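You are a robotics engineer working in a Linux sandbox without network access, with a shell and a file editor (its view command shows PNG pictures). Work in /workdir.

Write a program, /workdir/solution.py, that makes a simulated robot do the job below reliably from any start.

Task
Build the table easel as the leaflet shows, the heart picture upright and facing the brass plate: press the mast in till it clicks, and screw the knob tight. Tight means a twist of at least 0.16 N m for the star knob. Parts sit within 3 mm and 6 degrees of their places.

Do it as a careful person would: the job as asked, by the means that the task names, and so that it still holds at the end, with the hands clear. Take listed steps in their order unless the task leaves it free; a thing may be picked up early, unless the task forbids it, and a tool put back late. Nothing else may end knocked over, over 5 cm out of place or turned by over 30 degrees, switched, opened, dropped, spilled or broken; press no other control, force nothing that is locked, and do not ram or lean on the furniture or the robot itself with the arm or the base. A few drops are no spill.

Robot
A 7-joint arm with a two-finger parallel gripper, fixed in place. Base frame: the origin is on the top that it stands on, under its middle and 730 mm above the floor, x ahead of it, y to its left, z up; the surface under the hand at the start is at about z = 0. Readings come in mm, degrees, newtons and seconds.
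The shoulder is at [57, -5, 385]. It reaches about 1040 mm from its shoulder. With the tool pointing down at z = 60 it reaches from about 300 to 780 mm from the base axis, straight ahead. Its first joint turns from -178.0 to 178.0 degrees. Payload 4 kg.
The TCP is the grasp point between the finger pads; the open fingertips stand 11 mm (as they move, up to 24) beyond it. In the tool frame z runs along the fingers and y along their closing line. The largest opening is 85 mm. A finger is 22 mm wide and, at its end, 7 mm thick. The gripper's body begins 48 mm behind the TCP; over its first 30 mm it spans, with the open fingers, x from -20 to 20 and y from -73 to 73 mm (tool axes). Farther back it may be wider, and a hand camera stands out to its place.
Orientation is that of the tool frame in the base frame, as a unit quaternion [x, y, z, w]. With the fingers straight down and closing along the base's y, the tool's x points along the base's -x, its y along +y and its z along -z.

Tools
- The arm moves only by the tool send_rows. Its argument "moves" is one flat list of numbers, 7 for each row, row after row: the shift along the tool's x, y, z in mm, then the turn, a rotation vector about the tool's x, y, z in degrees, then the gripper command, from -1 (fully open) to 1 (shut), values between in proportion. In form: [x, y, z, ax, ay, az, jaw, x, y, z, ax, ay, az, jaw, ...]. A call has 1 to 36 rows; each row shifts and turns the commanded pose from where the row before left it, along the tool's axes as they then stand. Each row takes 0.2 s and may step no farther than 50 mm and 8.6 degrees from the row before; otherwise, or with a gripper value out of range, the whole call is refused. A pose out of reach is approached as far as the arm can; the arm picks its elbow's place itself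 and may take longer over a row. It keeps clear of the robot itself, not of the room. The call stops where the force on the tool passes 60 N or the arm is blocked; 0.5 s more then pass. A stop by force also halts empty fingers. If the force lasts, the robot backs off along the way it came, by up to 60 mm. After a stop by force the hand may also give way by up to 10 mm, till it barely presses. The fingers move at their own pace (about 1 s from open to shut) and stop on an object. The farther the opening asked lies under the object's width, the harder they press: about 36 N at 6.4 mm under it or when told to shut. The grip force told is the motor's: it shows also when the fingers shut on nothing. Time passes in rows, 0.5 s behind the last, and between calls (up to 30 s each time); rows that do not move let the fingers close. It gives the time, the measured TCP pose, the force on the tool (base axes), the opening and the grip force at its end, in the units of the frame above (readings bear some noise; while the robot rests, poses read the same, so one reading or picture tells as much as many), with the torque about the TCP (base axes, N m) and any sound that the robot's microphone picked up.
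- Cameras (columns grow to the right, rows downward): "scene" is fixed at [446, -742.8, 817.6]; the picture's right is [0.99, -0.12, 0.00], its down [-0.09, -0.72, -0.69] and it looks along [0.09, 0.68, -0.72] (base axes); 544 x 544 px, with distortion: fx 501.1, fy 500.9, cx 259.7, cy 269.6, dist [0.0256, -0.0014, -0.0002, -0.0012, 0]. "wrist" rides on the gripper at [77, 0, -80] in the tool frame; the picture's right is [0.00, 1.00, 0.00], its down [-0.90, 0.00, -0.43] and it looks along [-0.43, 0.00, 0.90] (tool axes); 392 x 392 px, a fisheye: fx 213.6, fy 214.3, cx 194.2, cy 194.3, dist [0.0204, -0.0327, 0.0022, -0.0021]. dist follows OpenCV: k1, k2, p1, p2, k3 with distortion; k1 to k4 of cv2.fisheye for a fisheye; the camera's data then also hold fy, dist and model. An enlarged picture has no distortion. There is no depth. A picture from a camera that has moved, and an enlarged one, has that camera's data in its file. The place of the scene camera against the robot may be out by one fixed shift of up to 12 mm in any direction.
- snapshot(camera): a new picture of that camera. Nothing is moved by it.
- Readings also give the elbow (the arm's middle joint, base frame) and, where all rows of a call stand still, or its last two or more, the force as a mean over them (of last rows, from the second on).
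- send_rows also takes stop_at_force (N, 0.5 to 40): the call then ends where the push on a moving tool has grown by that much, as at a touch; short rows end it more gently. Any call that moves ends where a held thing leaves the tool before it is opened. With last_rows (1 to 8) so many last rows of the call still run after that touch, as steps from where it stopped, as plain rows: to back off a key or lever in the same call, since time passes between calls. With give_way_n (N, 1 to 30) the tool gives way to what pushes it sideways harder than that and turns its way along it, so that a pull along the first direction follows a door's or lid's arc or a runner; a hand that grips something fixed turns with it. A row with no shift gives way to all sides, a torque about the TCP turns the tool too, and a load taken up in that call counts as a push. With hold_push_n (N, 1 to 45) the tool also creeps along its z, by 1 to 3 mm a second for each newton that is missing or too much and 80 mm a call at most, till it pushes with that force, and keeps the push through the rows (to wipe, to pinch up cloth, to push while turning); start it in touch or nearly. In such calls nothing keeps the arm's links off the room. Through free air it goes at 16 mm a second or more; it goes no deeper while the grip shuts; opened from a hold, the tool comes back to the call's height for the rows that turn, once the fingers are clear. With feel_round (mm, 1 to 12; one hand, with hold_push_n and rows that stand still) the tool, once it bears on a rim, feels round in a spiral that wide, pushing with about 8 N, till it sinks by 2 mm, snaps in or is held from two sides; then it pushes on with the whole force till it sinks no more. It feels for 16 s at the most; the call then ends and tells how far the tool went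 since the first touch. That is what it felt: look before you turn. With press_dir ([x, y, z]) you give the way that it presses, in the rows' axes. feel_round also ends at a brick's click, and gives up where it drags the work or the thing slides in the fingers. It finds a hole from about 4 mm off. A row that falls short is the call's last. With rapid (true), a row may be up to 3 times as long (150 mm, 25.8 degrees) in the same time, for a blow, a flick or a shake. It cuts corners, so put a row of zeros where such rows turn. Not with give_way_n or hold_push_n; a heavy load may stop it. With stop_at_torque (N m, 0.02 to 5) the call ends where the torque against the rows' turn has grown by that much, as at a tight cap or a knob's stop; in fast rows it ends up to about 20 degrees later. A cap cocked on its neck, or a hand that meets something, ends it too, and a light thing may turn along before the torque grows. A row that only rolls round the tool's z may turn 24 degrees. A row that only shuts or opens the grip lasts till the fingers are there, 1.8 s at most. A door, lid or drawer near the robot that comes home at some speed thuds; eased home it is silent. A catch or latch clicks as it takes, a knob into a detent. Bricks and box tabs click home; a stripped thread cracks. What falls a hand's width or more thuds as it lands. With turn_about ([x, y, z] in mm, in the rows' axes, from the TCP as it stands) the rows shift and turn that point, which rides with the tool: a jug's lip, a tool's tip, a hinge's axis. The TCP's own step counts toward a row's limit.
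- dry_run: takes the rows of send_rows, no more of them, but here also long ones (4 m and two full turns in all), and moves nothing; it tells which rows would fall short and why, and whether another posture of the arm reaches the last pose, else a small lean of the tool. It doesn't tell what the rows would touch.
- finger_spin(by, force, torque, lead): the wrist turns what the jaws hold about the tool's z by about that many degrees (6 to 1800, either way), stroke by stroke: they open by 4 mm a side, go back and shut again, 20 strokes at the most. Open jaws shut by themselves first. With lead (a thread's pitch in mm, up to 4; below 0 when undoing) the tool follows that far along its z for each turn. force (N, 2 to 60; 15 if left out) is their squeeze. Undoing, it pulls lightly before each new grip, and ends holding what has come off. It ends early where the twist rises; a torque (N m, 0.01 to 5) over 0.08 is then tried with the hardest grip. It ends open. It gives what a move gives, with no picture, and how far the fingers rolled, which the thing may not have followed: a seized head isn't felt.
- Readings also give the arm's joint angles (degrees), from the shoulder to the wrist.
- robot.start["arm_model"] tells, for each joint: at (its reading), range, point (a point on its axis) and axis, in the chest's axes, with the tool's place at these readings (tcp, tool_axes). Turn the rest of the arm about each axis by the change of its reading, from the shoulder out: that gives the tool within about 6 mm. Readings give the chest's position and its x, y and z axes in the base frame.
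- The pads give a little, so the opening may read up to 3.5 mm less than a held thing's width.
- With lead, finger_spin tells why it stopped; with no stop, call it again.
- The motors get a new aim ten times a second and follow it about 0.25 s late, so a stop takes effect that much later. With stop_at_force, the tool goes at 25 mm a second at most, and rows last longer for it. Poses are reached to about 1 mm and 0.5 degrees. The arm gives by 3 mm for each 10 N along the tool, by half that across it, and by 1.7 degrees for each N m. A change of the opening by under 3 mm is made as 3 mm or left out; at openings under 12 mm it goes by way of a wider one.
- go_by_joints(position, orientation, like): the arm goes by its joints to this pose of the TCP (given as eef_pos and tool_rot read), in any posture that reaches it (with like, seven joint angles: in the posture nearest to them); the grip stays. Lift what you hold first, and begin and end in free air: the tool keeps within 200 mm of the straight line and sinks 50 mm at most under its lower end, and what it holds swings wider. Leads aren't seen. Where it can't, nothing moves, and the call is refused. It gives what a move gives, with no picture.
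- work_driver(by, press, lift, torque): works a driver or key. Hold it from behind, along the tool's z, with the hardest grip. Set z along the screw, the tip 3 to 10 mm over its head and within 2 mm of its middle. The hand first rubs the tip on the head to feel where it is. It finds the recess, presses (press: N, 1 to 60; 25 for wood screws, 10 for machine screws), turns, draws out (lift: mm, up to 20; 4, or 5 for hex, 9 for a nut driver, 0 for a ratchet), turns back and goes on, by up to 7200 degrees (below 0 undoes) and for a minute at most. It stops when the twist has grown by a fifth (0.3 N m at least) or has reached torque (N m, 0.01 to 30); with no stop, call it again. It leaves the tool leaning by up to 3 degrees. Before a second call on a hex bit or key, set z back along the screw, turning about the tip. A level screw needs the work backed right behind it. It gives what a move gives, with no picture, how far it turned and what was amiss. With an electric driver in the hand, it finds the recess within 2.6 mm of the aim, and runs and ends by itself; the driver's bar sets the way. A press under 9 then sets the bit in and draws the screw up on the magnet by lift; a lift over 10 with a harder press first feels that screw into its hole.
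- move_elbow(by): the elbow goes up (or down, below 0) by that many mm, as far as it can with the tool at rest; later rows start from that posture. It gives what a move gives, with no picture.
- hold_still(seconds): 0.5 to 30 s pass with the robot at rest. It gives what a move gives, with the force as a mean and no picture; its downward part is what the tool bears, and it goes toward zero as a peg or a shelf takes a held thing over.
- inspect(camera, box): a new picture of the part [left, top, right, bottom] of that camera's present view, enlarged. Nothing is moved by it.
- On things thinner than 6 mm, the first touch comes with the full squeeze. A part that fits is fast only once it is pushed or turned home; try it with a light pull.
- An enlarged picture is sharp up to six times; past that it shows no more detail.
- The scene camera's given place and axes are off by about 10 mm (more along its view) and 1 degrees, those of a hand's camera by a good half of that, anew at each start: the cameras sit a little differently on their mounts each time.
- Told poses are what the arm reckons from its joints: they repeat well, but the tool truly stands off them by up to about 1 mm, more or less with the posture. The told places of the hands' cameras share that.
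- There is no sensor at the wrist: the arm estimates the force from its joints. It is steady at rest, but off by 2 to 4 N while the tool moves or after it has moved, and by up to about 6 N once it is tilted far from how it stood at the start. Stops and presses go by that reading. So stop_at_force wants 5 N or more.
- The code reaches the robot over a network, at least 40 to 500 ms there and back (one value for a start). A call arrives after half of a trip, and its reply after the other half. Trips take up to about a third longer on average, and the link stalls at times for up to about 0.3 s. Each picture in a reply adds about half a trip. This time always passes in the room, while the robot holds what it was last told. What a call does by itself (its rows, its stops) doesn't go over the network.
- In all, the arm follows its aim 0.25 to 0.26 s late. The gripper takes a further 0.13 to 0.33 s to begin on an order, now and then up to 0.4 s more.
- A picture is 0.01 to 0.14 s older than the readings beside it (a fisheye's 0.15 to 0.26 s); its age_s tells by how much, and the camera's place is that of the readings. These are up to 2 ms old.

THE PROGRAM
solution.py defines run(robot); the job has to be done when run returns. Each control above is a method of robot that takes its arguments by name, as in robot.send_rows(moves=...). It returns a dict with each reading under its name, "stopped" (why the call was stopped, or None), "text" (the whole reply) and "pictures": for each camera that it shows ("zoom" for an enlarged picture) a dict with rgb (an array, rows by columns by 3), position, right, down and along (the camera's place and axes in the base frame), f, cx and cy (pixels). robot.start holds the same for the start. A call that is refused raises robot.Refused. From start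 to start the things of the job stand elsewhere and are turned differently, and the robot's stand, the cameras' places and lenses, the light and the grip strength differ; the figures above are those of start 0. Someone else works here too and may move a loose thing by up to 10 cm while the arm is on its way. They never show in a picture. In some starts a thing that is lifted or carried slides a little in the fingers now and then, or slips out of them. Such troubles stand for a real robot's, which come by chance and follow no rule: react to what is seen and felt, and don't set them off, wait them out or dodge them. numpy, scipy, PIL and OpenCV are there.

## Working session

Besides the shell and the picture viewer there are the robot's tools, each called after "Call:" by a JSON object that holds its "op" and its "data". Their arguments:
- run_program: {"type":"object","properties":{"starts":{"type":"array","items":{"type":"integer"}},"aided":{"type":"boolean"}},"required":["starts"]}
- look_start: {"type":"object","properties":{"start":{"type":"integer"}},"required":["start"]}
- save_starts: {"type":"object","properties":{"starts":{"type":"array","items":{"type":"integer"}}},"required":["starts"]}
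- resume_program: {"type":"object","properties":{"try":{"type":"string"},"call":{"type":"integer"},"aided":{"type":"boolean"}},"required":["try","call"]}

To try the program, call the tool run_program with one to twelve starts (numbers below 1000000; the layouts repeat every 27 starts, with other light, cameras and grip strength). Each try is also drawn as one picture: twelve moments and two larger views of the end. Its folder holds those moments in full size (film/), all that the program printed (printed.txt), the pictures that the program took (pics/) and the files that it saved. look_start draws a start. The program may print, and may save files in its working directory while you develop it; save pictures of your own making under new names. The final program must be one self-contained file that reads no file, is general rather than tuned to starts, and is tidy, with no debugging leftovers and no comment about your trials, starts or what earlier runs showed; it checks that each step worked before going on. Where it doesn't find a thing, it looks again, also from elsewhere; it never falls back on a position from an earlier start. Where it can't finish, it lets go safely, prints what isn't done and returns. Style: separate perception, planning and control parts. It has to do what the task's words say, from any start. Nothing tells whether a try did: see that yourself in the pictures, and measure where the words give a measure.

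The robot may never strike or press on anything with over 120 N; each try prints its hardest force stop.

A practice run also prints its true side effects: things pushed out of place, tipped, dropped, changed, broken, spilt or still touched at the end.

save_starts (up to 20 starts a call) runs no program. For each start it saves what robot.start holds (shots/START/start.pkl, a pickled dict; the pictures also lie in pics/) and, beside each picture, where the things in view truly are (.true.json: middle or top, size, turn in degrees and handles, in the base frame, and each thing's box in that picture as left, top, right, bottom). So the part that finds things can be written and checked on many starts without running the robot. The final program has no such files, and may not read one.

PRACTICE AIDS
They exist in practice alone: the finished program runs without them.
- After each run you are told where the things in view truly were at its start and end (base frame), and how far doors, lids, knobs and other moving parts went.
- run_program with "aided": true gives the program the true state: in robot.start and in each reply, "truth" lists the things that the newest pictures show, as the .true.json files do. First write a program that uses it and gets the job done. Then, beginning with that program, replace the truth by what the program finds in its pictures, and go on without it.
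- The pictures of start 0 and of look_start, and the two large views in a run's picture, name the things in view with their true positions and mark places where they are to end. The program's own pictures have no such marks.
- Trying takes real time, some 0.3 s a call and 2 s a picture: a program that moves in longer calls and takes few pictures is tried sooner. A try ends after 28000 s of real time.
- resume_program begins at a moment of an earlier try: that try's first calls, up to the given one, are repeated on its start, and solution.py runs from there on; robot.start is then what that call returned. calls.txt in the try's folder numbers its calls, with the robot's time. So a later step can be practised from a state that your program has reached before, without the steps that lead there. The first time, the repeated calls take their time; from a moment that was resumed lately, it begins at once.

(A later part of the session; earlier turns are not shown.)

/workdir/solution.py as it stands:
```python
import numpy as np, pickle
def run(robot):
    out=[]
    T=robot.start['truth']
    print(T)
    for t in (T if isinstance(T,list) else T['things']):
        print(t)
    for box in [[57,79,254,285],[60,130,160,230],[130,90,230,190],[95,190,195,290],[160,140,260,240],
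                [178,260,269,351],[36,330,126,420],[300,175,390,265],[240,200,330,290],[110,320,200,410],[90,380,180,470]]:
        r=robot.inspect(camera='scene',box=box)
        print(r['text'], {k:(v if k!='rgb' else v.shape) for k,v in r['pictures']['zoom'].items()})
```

```bash
cd /workdir; ls -R runs/002_start0; head -c 1500 runs/002_start0/printed.txt; python3 -c "
import cv2,numpy as np,glob
f=sorted(glob.glob('runs/002_start0/pics/*zoom*.png'))
print(f)
ims=[cv2.imread(x) for x in f]
cv2.imwrite('v/a.png',np.vstack([np.hstack(ims[1:3]),np.hstack(ims[3:5])]))
cv2.imwrite('v/b.png',np.vstack([np.hstack(ims[5:8]),np.hstack(ims[8:11])]))
"
```

```text
runs/002_start0:
calls.txt
film
film.png
pics
printed.txt
solution.py

runs/002_start0/film:
00_0s.png
01_0s.png
02_0s.png
03_0s.png
04_0s.png
05_0s.png
06_5s.png
07_5s.png
08_5s.png
09_5s.png
10_5s.png
11_5s.png

runs/002_start0/pics:
000_scene.json
000_scene.png
000_wrist.json
000_wrist.png
001_zoom.json
001_zoom.png
002_zoom.json
002_zoom.png
003_zoom.json
003_zoom.png
004_zoom.json
004_zoom.png
005_zoom.json
005_zoom.png
006_zoom.json
006_zoom.png
007_zoom.json
007_zoom.png
008_zoom.json
008_zoom.png
009_zoom.json
009_zoom.png
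010_zoom.json
010_zoom.png
011_zoom.json
011_zoom.png
[{'name': 'easel foot', 'centre': [472.0, -79.0, 26.0], 'size': [180.0, 120.0, 52.0], 'yaw': -122.0, 'tilt': 0, 'foot_top_z': [0.0, 52.0]}, {'name': 'easel ledge', 'centre': [200.0, -223.0, 18.0], 'size': [140.0, 53.0, 18.0], 'yaw': -166.0, 'tilt': 0, 'foot_top_z': [9.0, 27.0]}, {'name': 'heart picture', 'centre': [749.0, 106.0, 68.0], 'size': [117.0, 16.0, 117.0], 'yaw': 40.0, 'tilt': 0, 'foot_top_z': [9.0, 126.0]}, {'name': 'top holder', 'centre': [624.0, 92.0, 18.0], 'size': [56.0, 53.0, 18.0], 'yaw': 37.0, 'tilt': 0, 'foot_top_z': [9.0, 27.0]}, {'name': 'easel mast', 'centre': [333.0, -258.0, 95.0], 'size': [22.0, 14.0, 172.0], 'yaw': 55.0, 'tilt': 0, 'foot_top_z': [9.0, 181.0]}, {'name': 'star knob', 'centre': [296.0, -329.0, 20.0], 'size': [32.0, 32.0, 21.0], 'yaw': 1.0, 'tilt': 0, 'foot_top_z': [9.0, 30.0]}, {'name': 'easel leaflet', 'centre': [360.0, 219.0, 133.0], 'size': [420.0, 193.0, 265.0], 'yaw': 45.0, 'tilt': 0, 'foot_top_z': [0.0, 265.0]}, {'name': 'picture board', 'centre': [712.0, 180.0, 15.0], 'size': [250.0, 240.0, 29.0], 'yaw': 40.0, 'tilt': 0, 'foot_top_z': [0.0, 29.0]}]
{'name': 'easel foot', 'centre': [472.0, -79.0, 26.0], 'size': [180.0, 120.0, 52.0], 'yaw': -122.0, 'tilt': 0, 'foot_top_z': [0.0, 52.0]}
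{'name': 'easel ledge', 'centre': [200.0, -223.0, 18.0], 'size': [140.0, 53.0, 18.0], 'yaw': -166.0, 'tilt': 0, 'foot_top_z': [9.0, 27.0]}
{'name': 'heart picture', 'centre': [749.0, 106.0, 68.0], 'size': [117.0, 16.0, 117.0], 'yaw': 40.0, 'tilt': 0, '['runs/002_start0/pics/001_zoom.png', 'runs/002_start0/pics/002_zoom.png', 'runs/002_start0/pics/003_zoom.png', 'runs/002_start0/pics/004_zoom.png', 'runs/002_start0/pics/005_zoom.png', 'runs/002_start0/pics/006_zoom.png', 'runs/002_start0/pics/007_zoom.png', 'runs/002_start0/pics/008_zoom.png', 'runs/002_start0/pics/009_zoom.png', 'runs/002_start0/pics/010_zoom.png', 'runs/002_start0/pics/011_zoom.png']
```

View /workdir/v/a.png

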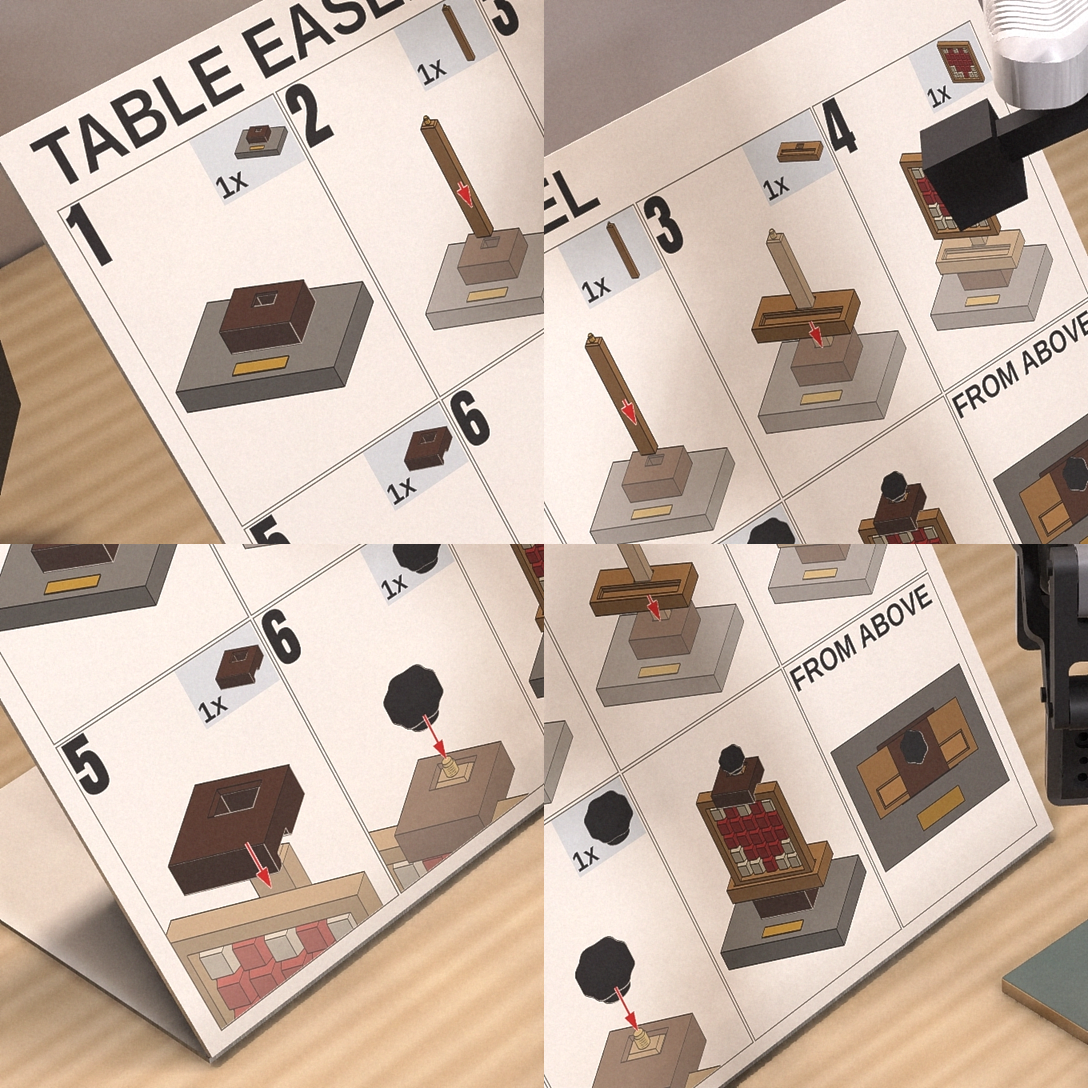

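View /workdir/v/b.png

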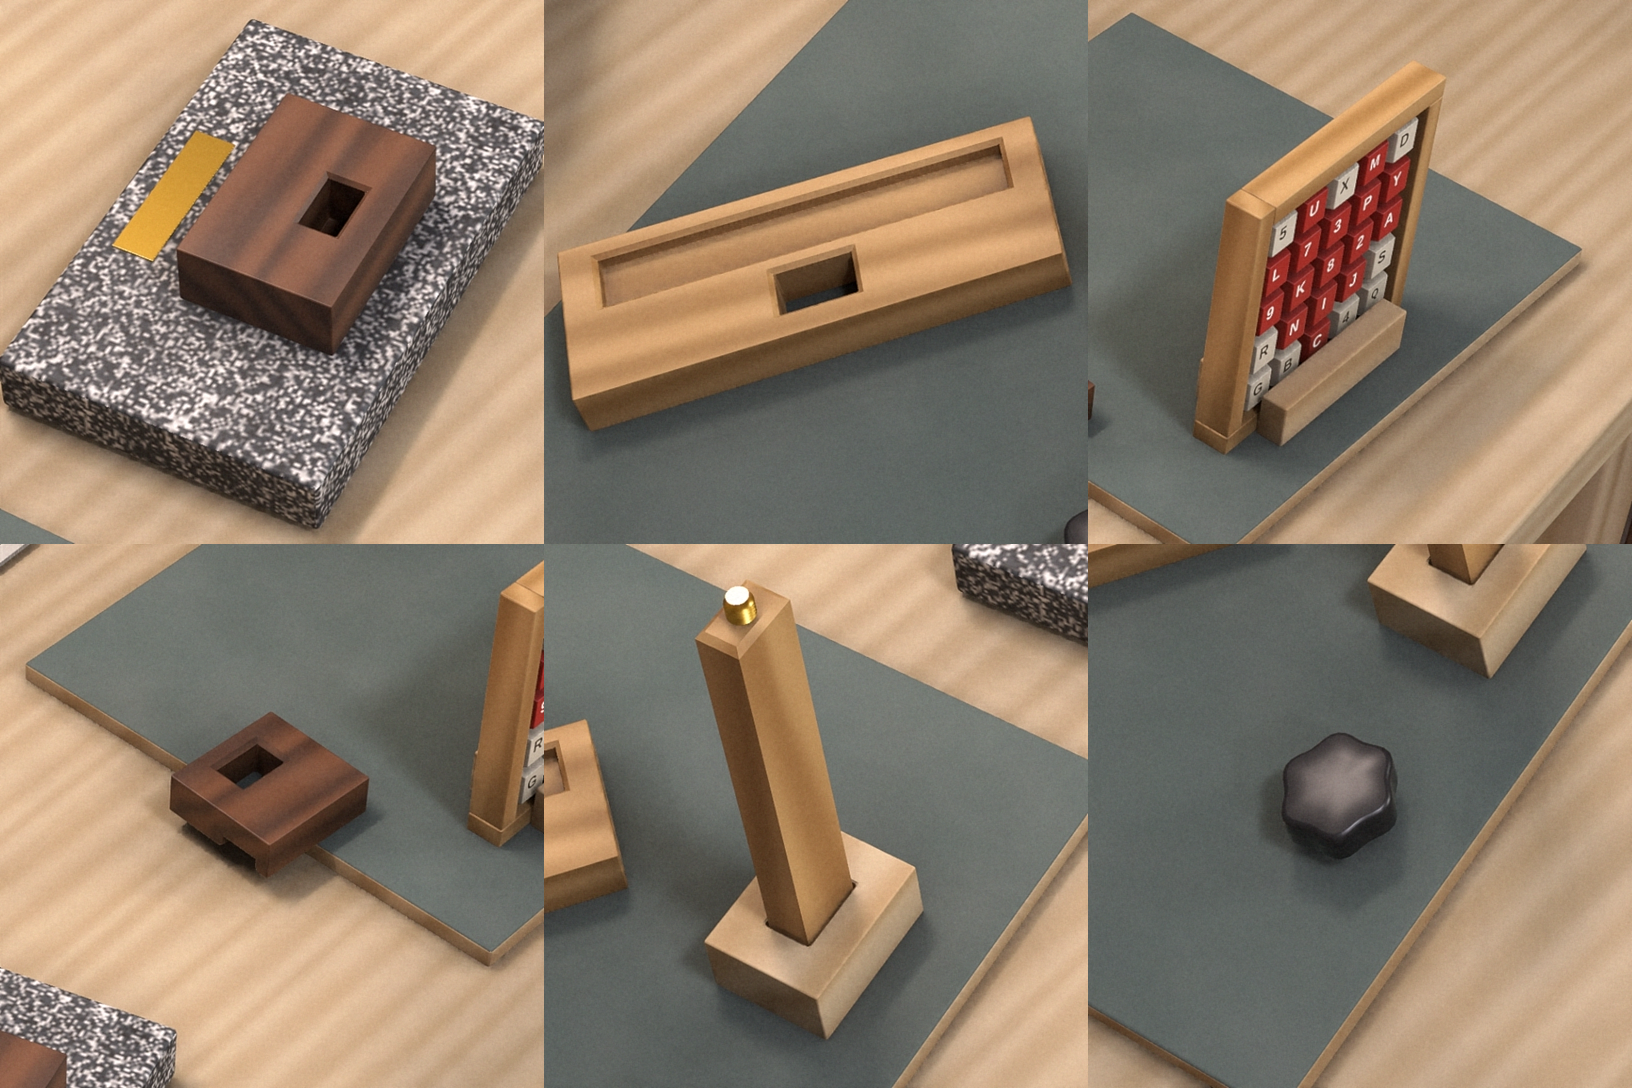

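```bash
cd /workdir; python3 -c "
import json,pickle,numpy as np
for s in range(40):
    t={x['name']:x for x in json.load(open(f'shots/{s}/pics/000_scene.true.json'))['things']}
    t.update({x['name']:x for x in json.load(open(f'shots/{s}/pics/000_wrist.true.json'))['things']})
    d=pickle.load(open(f'shots/{s}/start.pkl','rb'))
    o=f'{s:2d} '
    for n in ['easel foot','easel mast','easel ledge','heart picture','top holder','star knob','easel leaflet']:
        if n in t:
            c=t[n]['centre']; o+=f\"|{np.hypot(c[0]-60,c[1]):4.0f} {np.degrees(np.arctan2(c[1],c[0]-60)):4.0f} y{t[n]['yaw']:4.0f} t{t[n]['tilt']:2.0f}\"
        else: o+='| none               '
    print(o, np.round(d['arm_model']['point'][0]), round(d['pictures']['scene']['f']), round(d['pictures']['wrist']['f']), d['pictures']['scene']['rgb'].shape[0], d['pictures']['wrist']['rgb'].shape[0])
import cv2
ims=[cv2.resize(pickle.load(open(f'shots/{s}/start.pkl','rb'))['pictures']['scene']['rgb'][:,:,::-1],(300,300),interpolation=cv2.INTER_AREA) for s in range(9,39)]
cv2.imwrite('v/a.png',np.vstack([np.hstack(ims[r*6:r*6+6]) for r in range(5)]))
"
```

```text
 0 | 420  -11 y-122 t 0| 376  -43 y  55 t 0| 263  -58 y-166 t 0| 697    9 y  40 t 0| 571    9 y  37 t 0| 405  -54 y   1 t 0| 371   36 y  45 t 0 [  60.    0. -128.] 501 214 544 392
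 1 | 502   15 y  71 t 0| 399  -19 y  57 t 0| 344   -4 y-165 t 0| 772   15 y  43 t 0| 676   26 y  66 t 0| 397  -36 y-169 t 0| none                [  60.    0. -128.] 488 214 544 392
 2 | 455   -2 y -83 t 0| 369  -43 y  33 t 0| 311  -26 y -54 t 0| 714   16 y  71 t 0| 536   26 y  21 t11| 284  -52 y -70 t 0| none                [  60.    0. -128.] 756 214 544 392
 3 | 569   46 y   3 t 0| 785   32 y-171 t 0| 675   23 y  14 t 0| 424   70 y-178 t 0| 345   70 y 134 t 0| 719   30 y  -3 t 0| 446    7 y-175 t 0 [  60.    0. -128.] 542 214 544 392
 4 | 439   -2 y-161 t 0| 351  -40 y  61 t 0| 277  -62 y-109 t 0| 666   10 y  35 t 0| 682   17 y   9 t 0| 164  -36 y  15 t 0| 390   47 y  28 t 0 [  60.    0. -128.] 756 214 544 392
 5 | 532    8 y 162 t 0| 454  -18 y  53 t 0| 401  -39 y -36 t17| 832   15 y  35 t 0| 695   25 y  11 t 0| 504  -16 y-168 t 0| 418   37 y  39 t 0 [  60.    0. -128.] 592 214 544 392
 6 | 500    1 y -97 t 0| 399  -28 y  75 t 0| 300  -44 y  17 t 0| 760   14 y  56 t 0| 683   18 y  28 t 0| 416  -51 y  77 t 0| 370   47 y  60 t 0 [  60.    0. -128.] 490 214 544 392
 7 | 442    4 y 138 t 0| 379  -34 y  38 t 0| 231  -16 y  42 t 0| 735   11 y  40 t 0| 666   26 y-137 t 0| 454  -28 y   7 t 0| 343   43 y  38 t 0 [  60.    0. -128.] 541 214 544 392
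 8 | 569    4 y 165 t 0| 451  -20 y  54 t 0| 360   -8 y 166 t 0| 802   15 y  37 t 0| 727   19 y 173 t 0| 428  -28 y  27 t 0| 497   45 y  53 t 0 [  60.    0. -128.] 535 214 544 392
 9 | 394    6 y   8 t 0| 339  -42 y  39 t 0| 159  -24 y-134 t 0| 676   17 y  56 t 0| 549   14 y  81 t12| 330  -15 y-159 t 0| none                [  60.    0. -128.] 570 214 544 392
10 | 482   -0 y 118 t 0| 347  -32 y  47 t 0| 191  -39 y -41 t 0| 722   12 y  19 t 0| 781   17 y -18 t 0| 392  -22 y -41 t 0| 354   46 y  52 t 0 [  60.    0. -128.] 698 214 544 392
11 | 531   14 y-145 t 0| 367  -15 y  42 t 0| 232   -4 y -96 t 0| 791   16 y  43 t 0| 663   30 y-135 t14| 328  -32 y  77 t 0| none                [  60.    0. -128.] 504 214 544 392
12 | 505    2 y-178 t 0| 382  -33 y  30 t 0| 340  -15 y-176 t 0| 780   15 y  48 t 0| 577   26 y 137 t11| 446  -29 y 128 t 0| 317   47 y  36 t 0 [  60.    0. -128.] 506 214 544 392
13 | 574    8 y-176 t 0| 456  -21 y  54 t 0| 357  -10 y -27 t 0| 836   15 y  46 t 0| 702   20 y -21 t 0| 337  -23 y-180 t 0| none                [  60.    0. -128.] 756 214 544 392
14 | 418    6 y-110 t 0| 319  -40 y  35 t 0| 220  -48 y  24 t 0| 729   13 y  56 t 0| 556   26 y 171 t10| 305  -52 y -54 t 0| 342   52 y  39 t 0 [  60.    0. -128.] 756 214 544 392
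15 | 433   46 y -18 t 0| 722   35 y 161 t 0| 564   27 y -47 t 0| 476   88 y-179 t 0| 398   94 y-139 t 0| 781   25 y-121 t 0| none                [  60.    0. -128.] 689 214 544 392
16 | 548   56 y 100 t 0| 406   27 y  84 t 0| 267   31 y-105 t 0| 799   60 y  79 t 0| 657   67 y 173 t11| 437   38 y  43 t 0| none                [  60.    0. -128.] 501 214 544 392
17 | 405   17 y 118 t 0| 334  -30 y  50 t 0| 310  -12 y 156 t 0| 736   20 y  70 t 0| 681   22 y 137 t 0| 203  -52 y-133 t 0| 420   61 y  58 t 0 [  60.    0. -128.] 573 214 544 392
18 | 416   -1 y -95 t 0| 396  -41 y  62 t 0| 429  -53 y-120 t 0| 708   10 y  62 t 0| 588    8 y 179 t 0| 418  -32 y-172 t 0| 340   41 y  42 t 0 [  60.    0. -128.] 528 214 544 392
19 | 438    1 y-128 t 0| 703  -10 y 123 t 0| 614  -15 y-128 t 0| 450   34 y 132 t 0| 313   36 y  14 t 0| 791  -14 y -34 t 0| 376  -39 y 128 t 0 [  60.    0. -128.] 756 214 544 392
20 | 467   10 y -92 t 0| 328  -32 y  47 t 0| 169  -30 y 155 t 0| 721   17 y  49 t 0| 683   29 y-158 t 0| 388  -50 y -81 t 0| 335   54 y  46 t 0 [  60.    0. -128.] 477 214 544 392
21 | 470    8 y 128 t 0| 337  -26 y  38 t 0| 310   -1 y -32 t11| 717   19 y  38 t 0| 634   14 y 123 t 0| 387  -43 y-138 t 0| none                [  60.    0. -128.] 756 214 544 392
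22 | 452  -10 y 174 t 0| 694  -17 y 137 t 0| 855  -20 y  54 t17| 341   32 y 105 t 0| 261   30 y   3 t 0| 588  -21 y-166 t 0| 440  -45 y 135 t 0 [  60.    0. -128.] 540 214 544 392
23 | 397    3 y 130 t 0| 400  -39 y  39 t 0| 263  -15 y-107 t 0| 659    7 y  39 t 0| 566   15 y -70 t 0| 285  -60 y-164 t 0| none                [  60.    0. -128.] 509 214 544 392
24 | 467   -2 y-166 t 0| 710  -13 y 130 t 0| 695  -21 y -59 t 0| 439   43 y 140 t 0| 352   25 y 160 t 0| 817  -16 y -71 t 0| 306  -46 y 127 t 0 [  60.    0. -128.] 511 214 544 392
25 | 463   -5 y  54 t 0| 403  -43 y  43 t 0| 312  -33 y  82 t 0| 682   12 y  58 t 0| 639    3 y -26 t10| 464  -25 y -13 t 0| none                [  60.    0. -128.] 550 214 544 392
26 | 551    3 y  98 t 0| 410  -22 y  52 t 0| 365  -30 y 133 t 0| 754   14 y  39 t 0| 700   22 y-125 t 0| 276    0 y 172 t 0| 539   41 y  36 t 0 [  60.    0. -128.] 557 214 544 392
27 | 420  -11 y-122 t 0| 376  -43 y  55 t 0| 263  -58 y-166 t 0| 697    9 y  40 t 0| 571    9 y  37 t 0| 405  -54 y   1 t 0| none                [  60.    0. -128.] 531 214 544 392
28 | 502   15 y  71 t 0| 399  -19 y  57 t 0| 344   -4 y-165 t 0| 772   15 y  43 t 0| 676   26 y  66 t 0| 397  -36 y-169 t 0| 406   44 y  36 t 0 [  60.    0. -128.] 430 214 544 392
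29 | 455   -2 y -83 t 0| 369  -43 y  33 t 0| 311  -26 y -54 t 0| 714   16 y  71 t 0| 536   26 y  21 t11| 284  -52 y -70 t 0| none                [  60.    0. -128.] 746 214 544 392
30 | 569   46 y   3 t 0| 785   32 y-171 t 0| 675   23 y  14 t 0| 424   70 y-178 t 0| 345   70 y 134 t 0| 719   30 y  -3 t 0| none                [  60.    0. -128.] 749 214 544 392
31 | 439   -2 y-161 t 0| 352  -40 y  61 t 0| 277  -62 y-109 t 0| 666   10 y  35 t 0| 681   17 y   9 t 0| 164  -36 y  15 t 0| none                [  60.    0. -128.] 637 214 544 392
32 | 532    8 y 162 t 0| 454  -18 y  53 t 0| 401  -39 y -36 t17| 832   15 y  35 t 0| 695   25 y  11 t 0| 504  -16 y-168 t 0| 418   37 y  39 t 0 [  60.    0. -128.] 756 214 544 392
33 | 500    1 y -97 t 0| 399  -28 y  75 t 0| 300  -44 y  17 t 0| 760   14 y  56 t 0| 683   18 y  28 t 0| 416  -51 y  77 t 0| 370   47 y  60 t 0 [  60.    0. -128.] 756 214 544 392
34 | 442    4 y 138 t 0| 379  -34 y  38 t 0| 231  -16 y  42 t 0| 735   11 y  40 t 0| 666   26 y-137 t 0| 454  -28 y   7 t 0| 343   43 y  38 t 0 [  60.    0. -128.] 558 214 544 392
35 | 569    4 y 165 t 0| 451  -20 y  54 t 0| 360   -9 y 166 t 0| 802   15 y  37 t 0| 727   19 y 173 t 0| 429  -28 y  27 t 0| none                [  60.    0. -128.] 592 214 544 392
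36 | 394    6 y   8 t 0| 339  -42 y  39 t 0| 159  -24 y-134 t 0| 676   17 y  56 t 0| 549   14 y  81 t12| 330  -15 y-159 t 0| 389   50 y  43 t 0 [  60.    0. -128.] 486 214 544 392
37 | 482   -0 y 118 t 0| 347  -32 y  47 t 0| 191  -39 y -41 t 0| 722   12 y  19 t 0| 781   17 y -18 t 0| 392  -22 y -41 t 0| 354   46 y  52 t 0 [  60.    0. -128.] 485 214 544 392
38 | 531   14 y-145 t 0| 367  -15 y  42 t 0| 232   -4 y -96 t 0| 791   16 y  43 t 0| 663   30 y-135 t14| 328  -32 y  77 t 0| none                [  60.    0. -128.] 493 214 544 392
39 | 505    2 y-178 t 0| 382  -33 y  30 t 0| 340  -15 y-176 t 0| 780   15 y  48 t 0| 577   26 y 137 t11| 446  -29 y 128 t 0| 317   47 y  36 t 0 [  60.    0. -128.] 727 214 544 392
```

View /workdir/v/a.png

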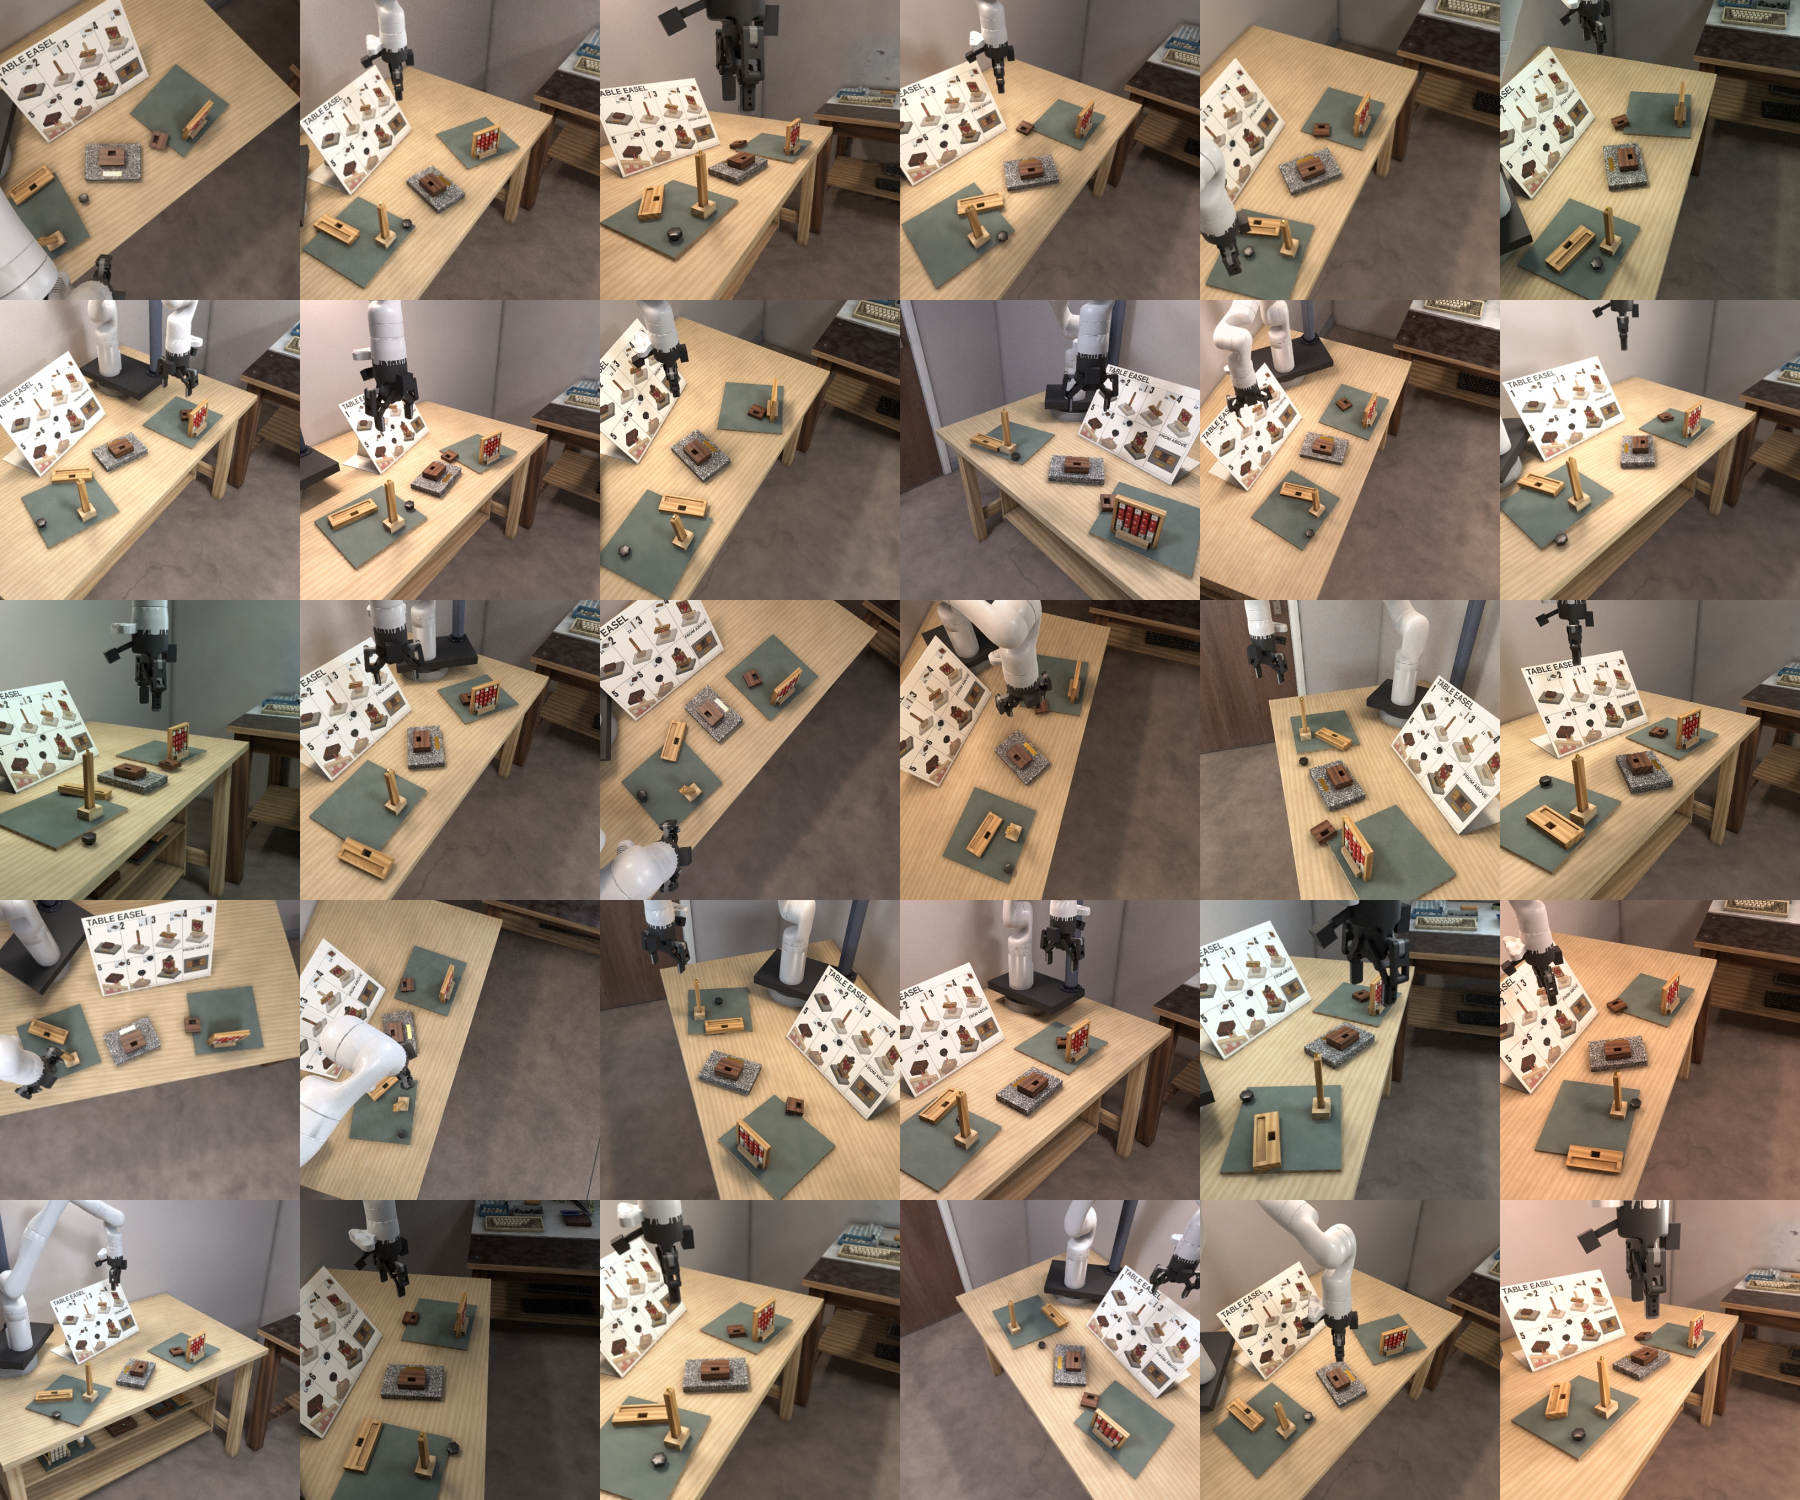

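```bash
cd /workdir; cat > explore_common.py <<'EOF'
import numpy as np, pickle, time
from scipy.spatial.transform import Rotation as Rot
def pose_of(r):
    return np.array(r['eef_pos'],float), Rot.from_quat(r['tool_rot']).as_matrix()
def down(yaw, lean=0):
    # tool x (camera side) points along yaw; lean turns about tool y
    x=np.array([np.cos(np.radians(yaw)),np.sin(np.radians(yaw)),0]); z=np.array([0,0,-1.]); y=np.cross(z,x)
    return np.c_[x,y,z]@Rot.from_euler('y',lean,degrees=True).as_matrix()
def rows_to(p0,R0,p1,R1,jaw,step=45,turn=8):
    rv=Rot.from_matrix(R0.T@R1).as_rotvec()
    n=max(1,int(np.ceil(max(np.linalg.norm(p1-p0)/step,np.degrees(np.linalg.norm(rv))/turn))))
    rows=[]; R=R0
    for i in range(n):
        rows+= list(R.T@(p1-p0)/n)+list(np.degrees(rv)/n)+[jaw]
        R=R@Rot.from_rotvec(rv/n).as_matrix()
    return [float(x) for x in rows]
def brief(r):
    return {k:(v if k!='pictures' else list(v)) for k,v in r.items() if k!='text'}
def aim(robot,r,pt,half):
    c=r['pictures']['wrist']
    d=np.array([c['right'],c['down'],c['along']])@(np.array(pt)-c['position'])
    th=np.arctan2(np.hypot(d[0],d[1]),d[2]); k=c['dist']
    td=th*(1+k[0]*th**2+k[1]*th**4+k[2]*th**6+k[3]*th**8)
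    u=c['cx']+c['f']*td*d[0]/np.hypot(d[0],d[1]); v=c['cy']+c['fy']*td*d[1]/np.hypot(d[0],d[1])
    h=max(33,c['f']*np.arctan(half/np.linalg.norm(d)))
    return robot.inspect(camera='wrist',box=[int(round(x)) for x in (u-h,v-h,u+h,v+h)])
EOF
cat explore_common.py > solution.py; cat >> solution.py <<'EOF'
def run(robot):
    r=robot.start
    print(dir(robot))
    p,R=pose_of(r)
    t=time.time()
    rows=rows_to(p,R,np.array([520,-79,150.]),down(180),-1)
    d=robot.dry_run(moves=rows); print('DRY',d)
    d=robot.dry_run(moves=rows_to(p,R,np.array([900,-79,150.]),down(180),-1)); print('DRY',d)
    d=robot.dry_run(moves=rows_to(p,R,np.array([200,-79,20.]),down(180),-1)); print('DRY',d)
    d=robot.dry_run(moves=[0,0,0,0,0,170,-1,0,0,0,0,0,170,-1]); print('DRY',d)
    d=robot.dry_run(moves=[0,0,0,0,0,-170,-1,0,0,0,0,0,-170,-1]); print('DRY',d)
    r=robot.send_rows(moves=rows); print(r['text']); print(brief(r).keys(), list(r['pictures']))
    r=robot.snapshot(camera='wrist'); print('SNAP',r['text'],list(r))
    z=aim(robot,r,[472,-79,52],50); print(z['text'],list(z),{k:(v if k!='rgb' else v.shape) for k,v in z['pictures']['zoom'].items()})
    z=robot.inspect(camera='wrist',box=[0,0,392,392]); print(z['text'],{k:(v if k!='rgb' else v.shape) for k,v in z['pictures']['zoom'].items()})
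    z=robot.inspect(camera='wrist',box=[260,230,340,330]); print(z['text'],{k:(v if k!='rgb' else v.shape) for k,v in z['pictures']['zoom'].items()})
    for i in range(4):
        r=robot.send_rows(moves=[0,0,0,0,0,0,-1]); print(r['clock'],r['eef_pos'],r['tool_rot'],r['contact_force'])
    for i in range(4):
        r=robot.send_rows(moves=[0.5,0,0,0,0,0,-1]); print(r['clock'],r['eef_pos'],r['tool_rot'],r['contact_force'])
    for j in [-0.5,0,0.5,1]:
        r=robot.send_rows(moves=[0,0,0,0,0,0,j]); print(r['clock'],j,r['gripper_width'],r['grasp_force'])
    z=robot.inspect(camera='wrist',box=[150,230,240,320])
    q=Rot.from_matrix(down(90)).as_quat()
    r=robot.go_by_joints(position=[472,-120,200],orientation=[float(x) for x in q]); print('GO',r['text'])
    r=robot.hold_still(seconds=0.5); print('HOLD',r['text'])
    r=robot.move_elbow(by=50); print('ELB',r['text'])
    r=robot.finger_spin(by=90,force=15,torque=0.2,lead=1.0); print('SPIN',r['text'],list(r))
    print(time.time()-t)
EOF
```

```text
(no output)
```

Call:
{"op": "run_program", "data": {"starts": [0], "aided": true}}

```text
start 0: the program ran to its end; ended at 27 s after 27 calls; force stops 0; side effects: none; picture: runs/004_start0/film.png
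truly, at the start (base frame, mm): easel foot middle [472.0, -79.0, 26.0], turned -122.0 degrees; easel ledge middle [200.0, -223.0, 18.0], turned -166.0 degrees; heart picture middle [749.0, 106.0, 68.0], turned 40.0 degrees; top holder middle [624.0, 92.0, 18.0], turned 37.0 degrees; easel mast middle [333.0, -258.0, 95.0], turned 55.0 degrees; star knob middle [296.0, -329.0, 20.0], turned 1.0 degrees; easel leaflet middle [360.0, 219.0, 133.0], turned 45.0 degrees; picture board middle [712.0, 180.0, 15.0], turned 40.0 degrees
truly, at the end (base frame, mm): easel foot middle [472.0, -79.0, 26.0], turned -122.0 degrees; easel ledge middle [200.0, -223.0, 18.0], turned -166.0 degrees; heart picture middle [749.0, 106.0, 68.0], turned 40.0 degrees; top holder middle [624.0, 92.0, 18.0], turned 37.0 degrees; easel mast middle [333.0, -258.0, 95.0], turned 55.0 degrees; star knob middle [296.0, -329.0, 20.0], turned 1.0 degrees; mast board middle [254.0, -240.0, 17.0], turned 55.0 degrees; easel leaflet middle [360.0, 219.0, 133.0], turned 45.0 degrees; picture board middle [712.0, 180.0, 15.0], turned 40.0 degrees
6, -79.4, 149.8] [0.0, 1.0, 0.0, 0.0] [0.9, 0.0, -1.0]
6.4 [519.6, -79.4, 149.8] [0.0, 1.0, 0.0, 0.0] [1.1, 0.2, -1.0]
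7.4 [519.6, -79.4, 149.8] [0.0, 1.0, 0.0, 0.0] [1.2, 0.1, -1.1]
8.4 [519.6, -79.4, 149.8] [0.0, 1.0, 0.0, 0.0] [0.9, 0.2, -1.0]
9.4 [519.6, -79.4, 149.8] [0.0, 1.0, 0.0, 0.0] [1.1, 0.0, -0.8]
10.3 [519.6, -79.4, 149.8] [0.0, 1.0, 0.0, 0.0] [1.0, 0.0, -0.9]
11.3 [518.7, -79.3, 150.0] [0.0, 1.0, 0.0, 0.0] [1.0, 1.0, -1.2]
12.2 [518.7, -79.2, 149.9] [0.0, 1.0, 0.0, 0.0] [0.9, 1.0, -1.3]
13.8 -0.5 64.3 0.0
15.4 0 42.4 0.0
17.0 0.5 21.1 0.0
18.4 1 0.0 27.1
GO clock: 22.1
eef_pos: [471.7, -120.3, 199.8]
tool_rot: [0.706, 0.708, -0.001, -0.001]
contact_force: [2.5, 0.8, -0.2]
torque: [-0.22, 0.23, -0.01]
gripper_width: 0.0
grasp_force: 26.9
joint angles: [-22.0, 31.9, -8.1, 106.5, 6.4, 42.1, 100.5]
elbow: [263.2, -88.0, 742.8]
chest position: [0.0, 0.1, 384.5]
chest axes: [[1.0, 0.0, 0.0], [0.0, 1.0, 0.0], [0.0, 0.0, 1.0]]
HOLD clock: 23.4
eef_pos: [471.6, -120.2, 199.5]
tool_rot: [0.706, 0.708, -0.001, 0.0]
contact_force: [2.6, 0.7, -0.3]
mean force: [2.42, 0.61, -0.23]
torque: [-0.21, 0.25, -0.01]
gripper_width: 0.0
grasp_force: 26.5
joint angles: [-22.1, 31.9, -8.1, 106.5, 6.5, 42.1, 100.5]
elbow: [264.1, -88.0, 742.0]
chest position: [0.0, 0.1, 384.5]
chest axes: [[1.0, 0.0, 0.0], [0.0, 1.0, 0.0], [0.0, 0.0, 1.0]]
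ELB clock: 24.4
eef_pos: [471.6, -120.2, 199.6]
tool_rot: [0.706, 0.708, -0.001, 0.0]
contact_force: [2.6, 0.6, -0.4]
torque: [-0.2, 0.25, -0.01]
gripper_width: 0.0
grasp_force: 26.5
joint angles: [-22.1, 31.9, -8.1, 106.5, 6.5, 42.1, 100.5]
elbow: [263.0, -88.1, 742.0]
out of reach, approached as far as the arm can: row 1
chest position: [0.0, 0.1, 384.5]
chest axes: [[1.0, 0.0, 0.0], [0.0, 1.0, 0.0], [0.0, 0.0, 1.0]]
SPIN clock: 26.7
eef_pos: [471.6, -120.3, 199.6]
tool_rot: [0.706, 0.708, -0.001, 0.0]
contact_force: [2.2, 0.4, -0.3]
mean force: [2.4, 0.62, -0.21]
torque: [-0.18, 0.2, -0.02]
gripper_width: 0.0
grasp_force: 26.1
joint angles: [-22.1, 31.9, -8.1, 106.5, 6.5, 42.1, 100.5]
elbow: [263.0, -88.1, 742.0]
chest position: [0.0, 0.1, 384.5]
chest axes: [[1.0, 0.0, 0.0], [0.0, 1.0, 0.0], [0.0, 0.0, 1.0]]
fingers rolled: 0.0
strokes: 0
stopped: the jaws are shut, and hold nothing ['stopped', 'text', 'clock', 'eef_pos', 'tool_rot', 'contact_force', 'mean force', 'torque', 'gripper_width', 'grasp_force', 'joint angles', 'elbow', 'chest position', 'chest axes', 'fingers rolled', 'strokes', 'truth', 'pictures']
38.83682632446289
```

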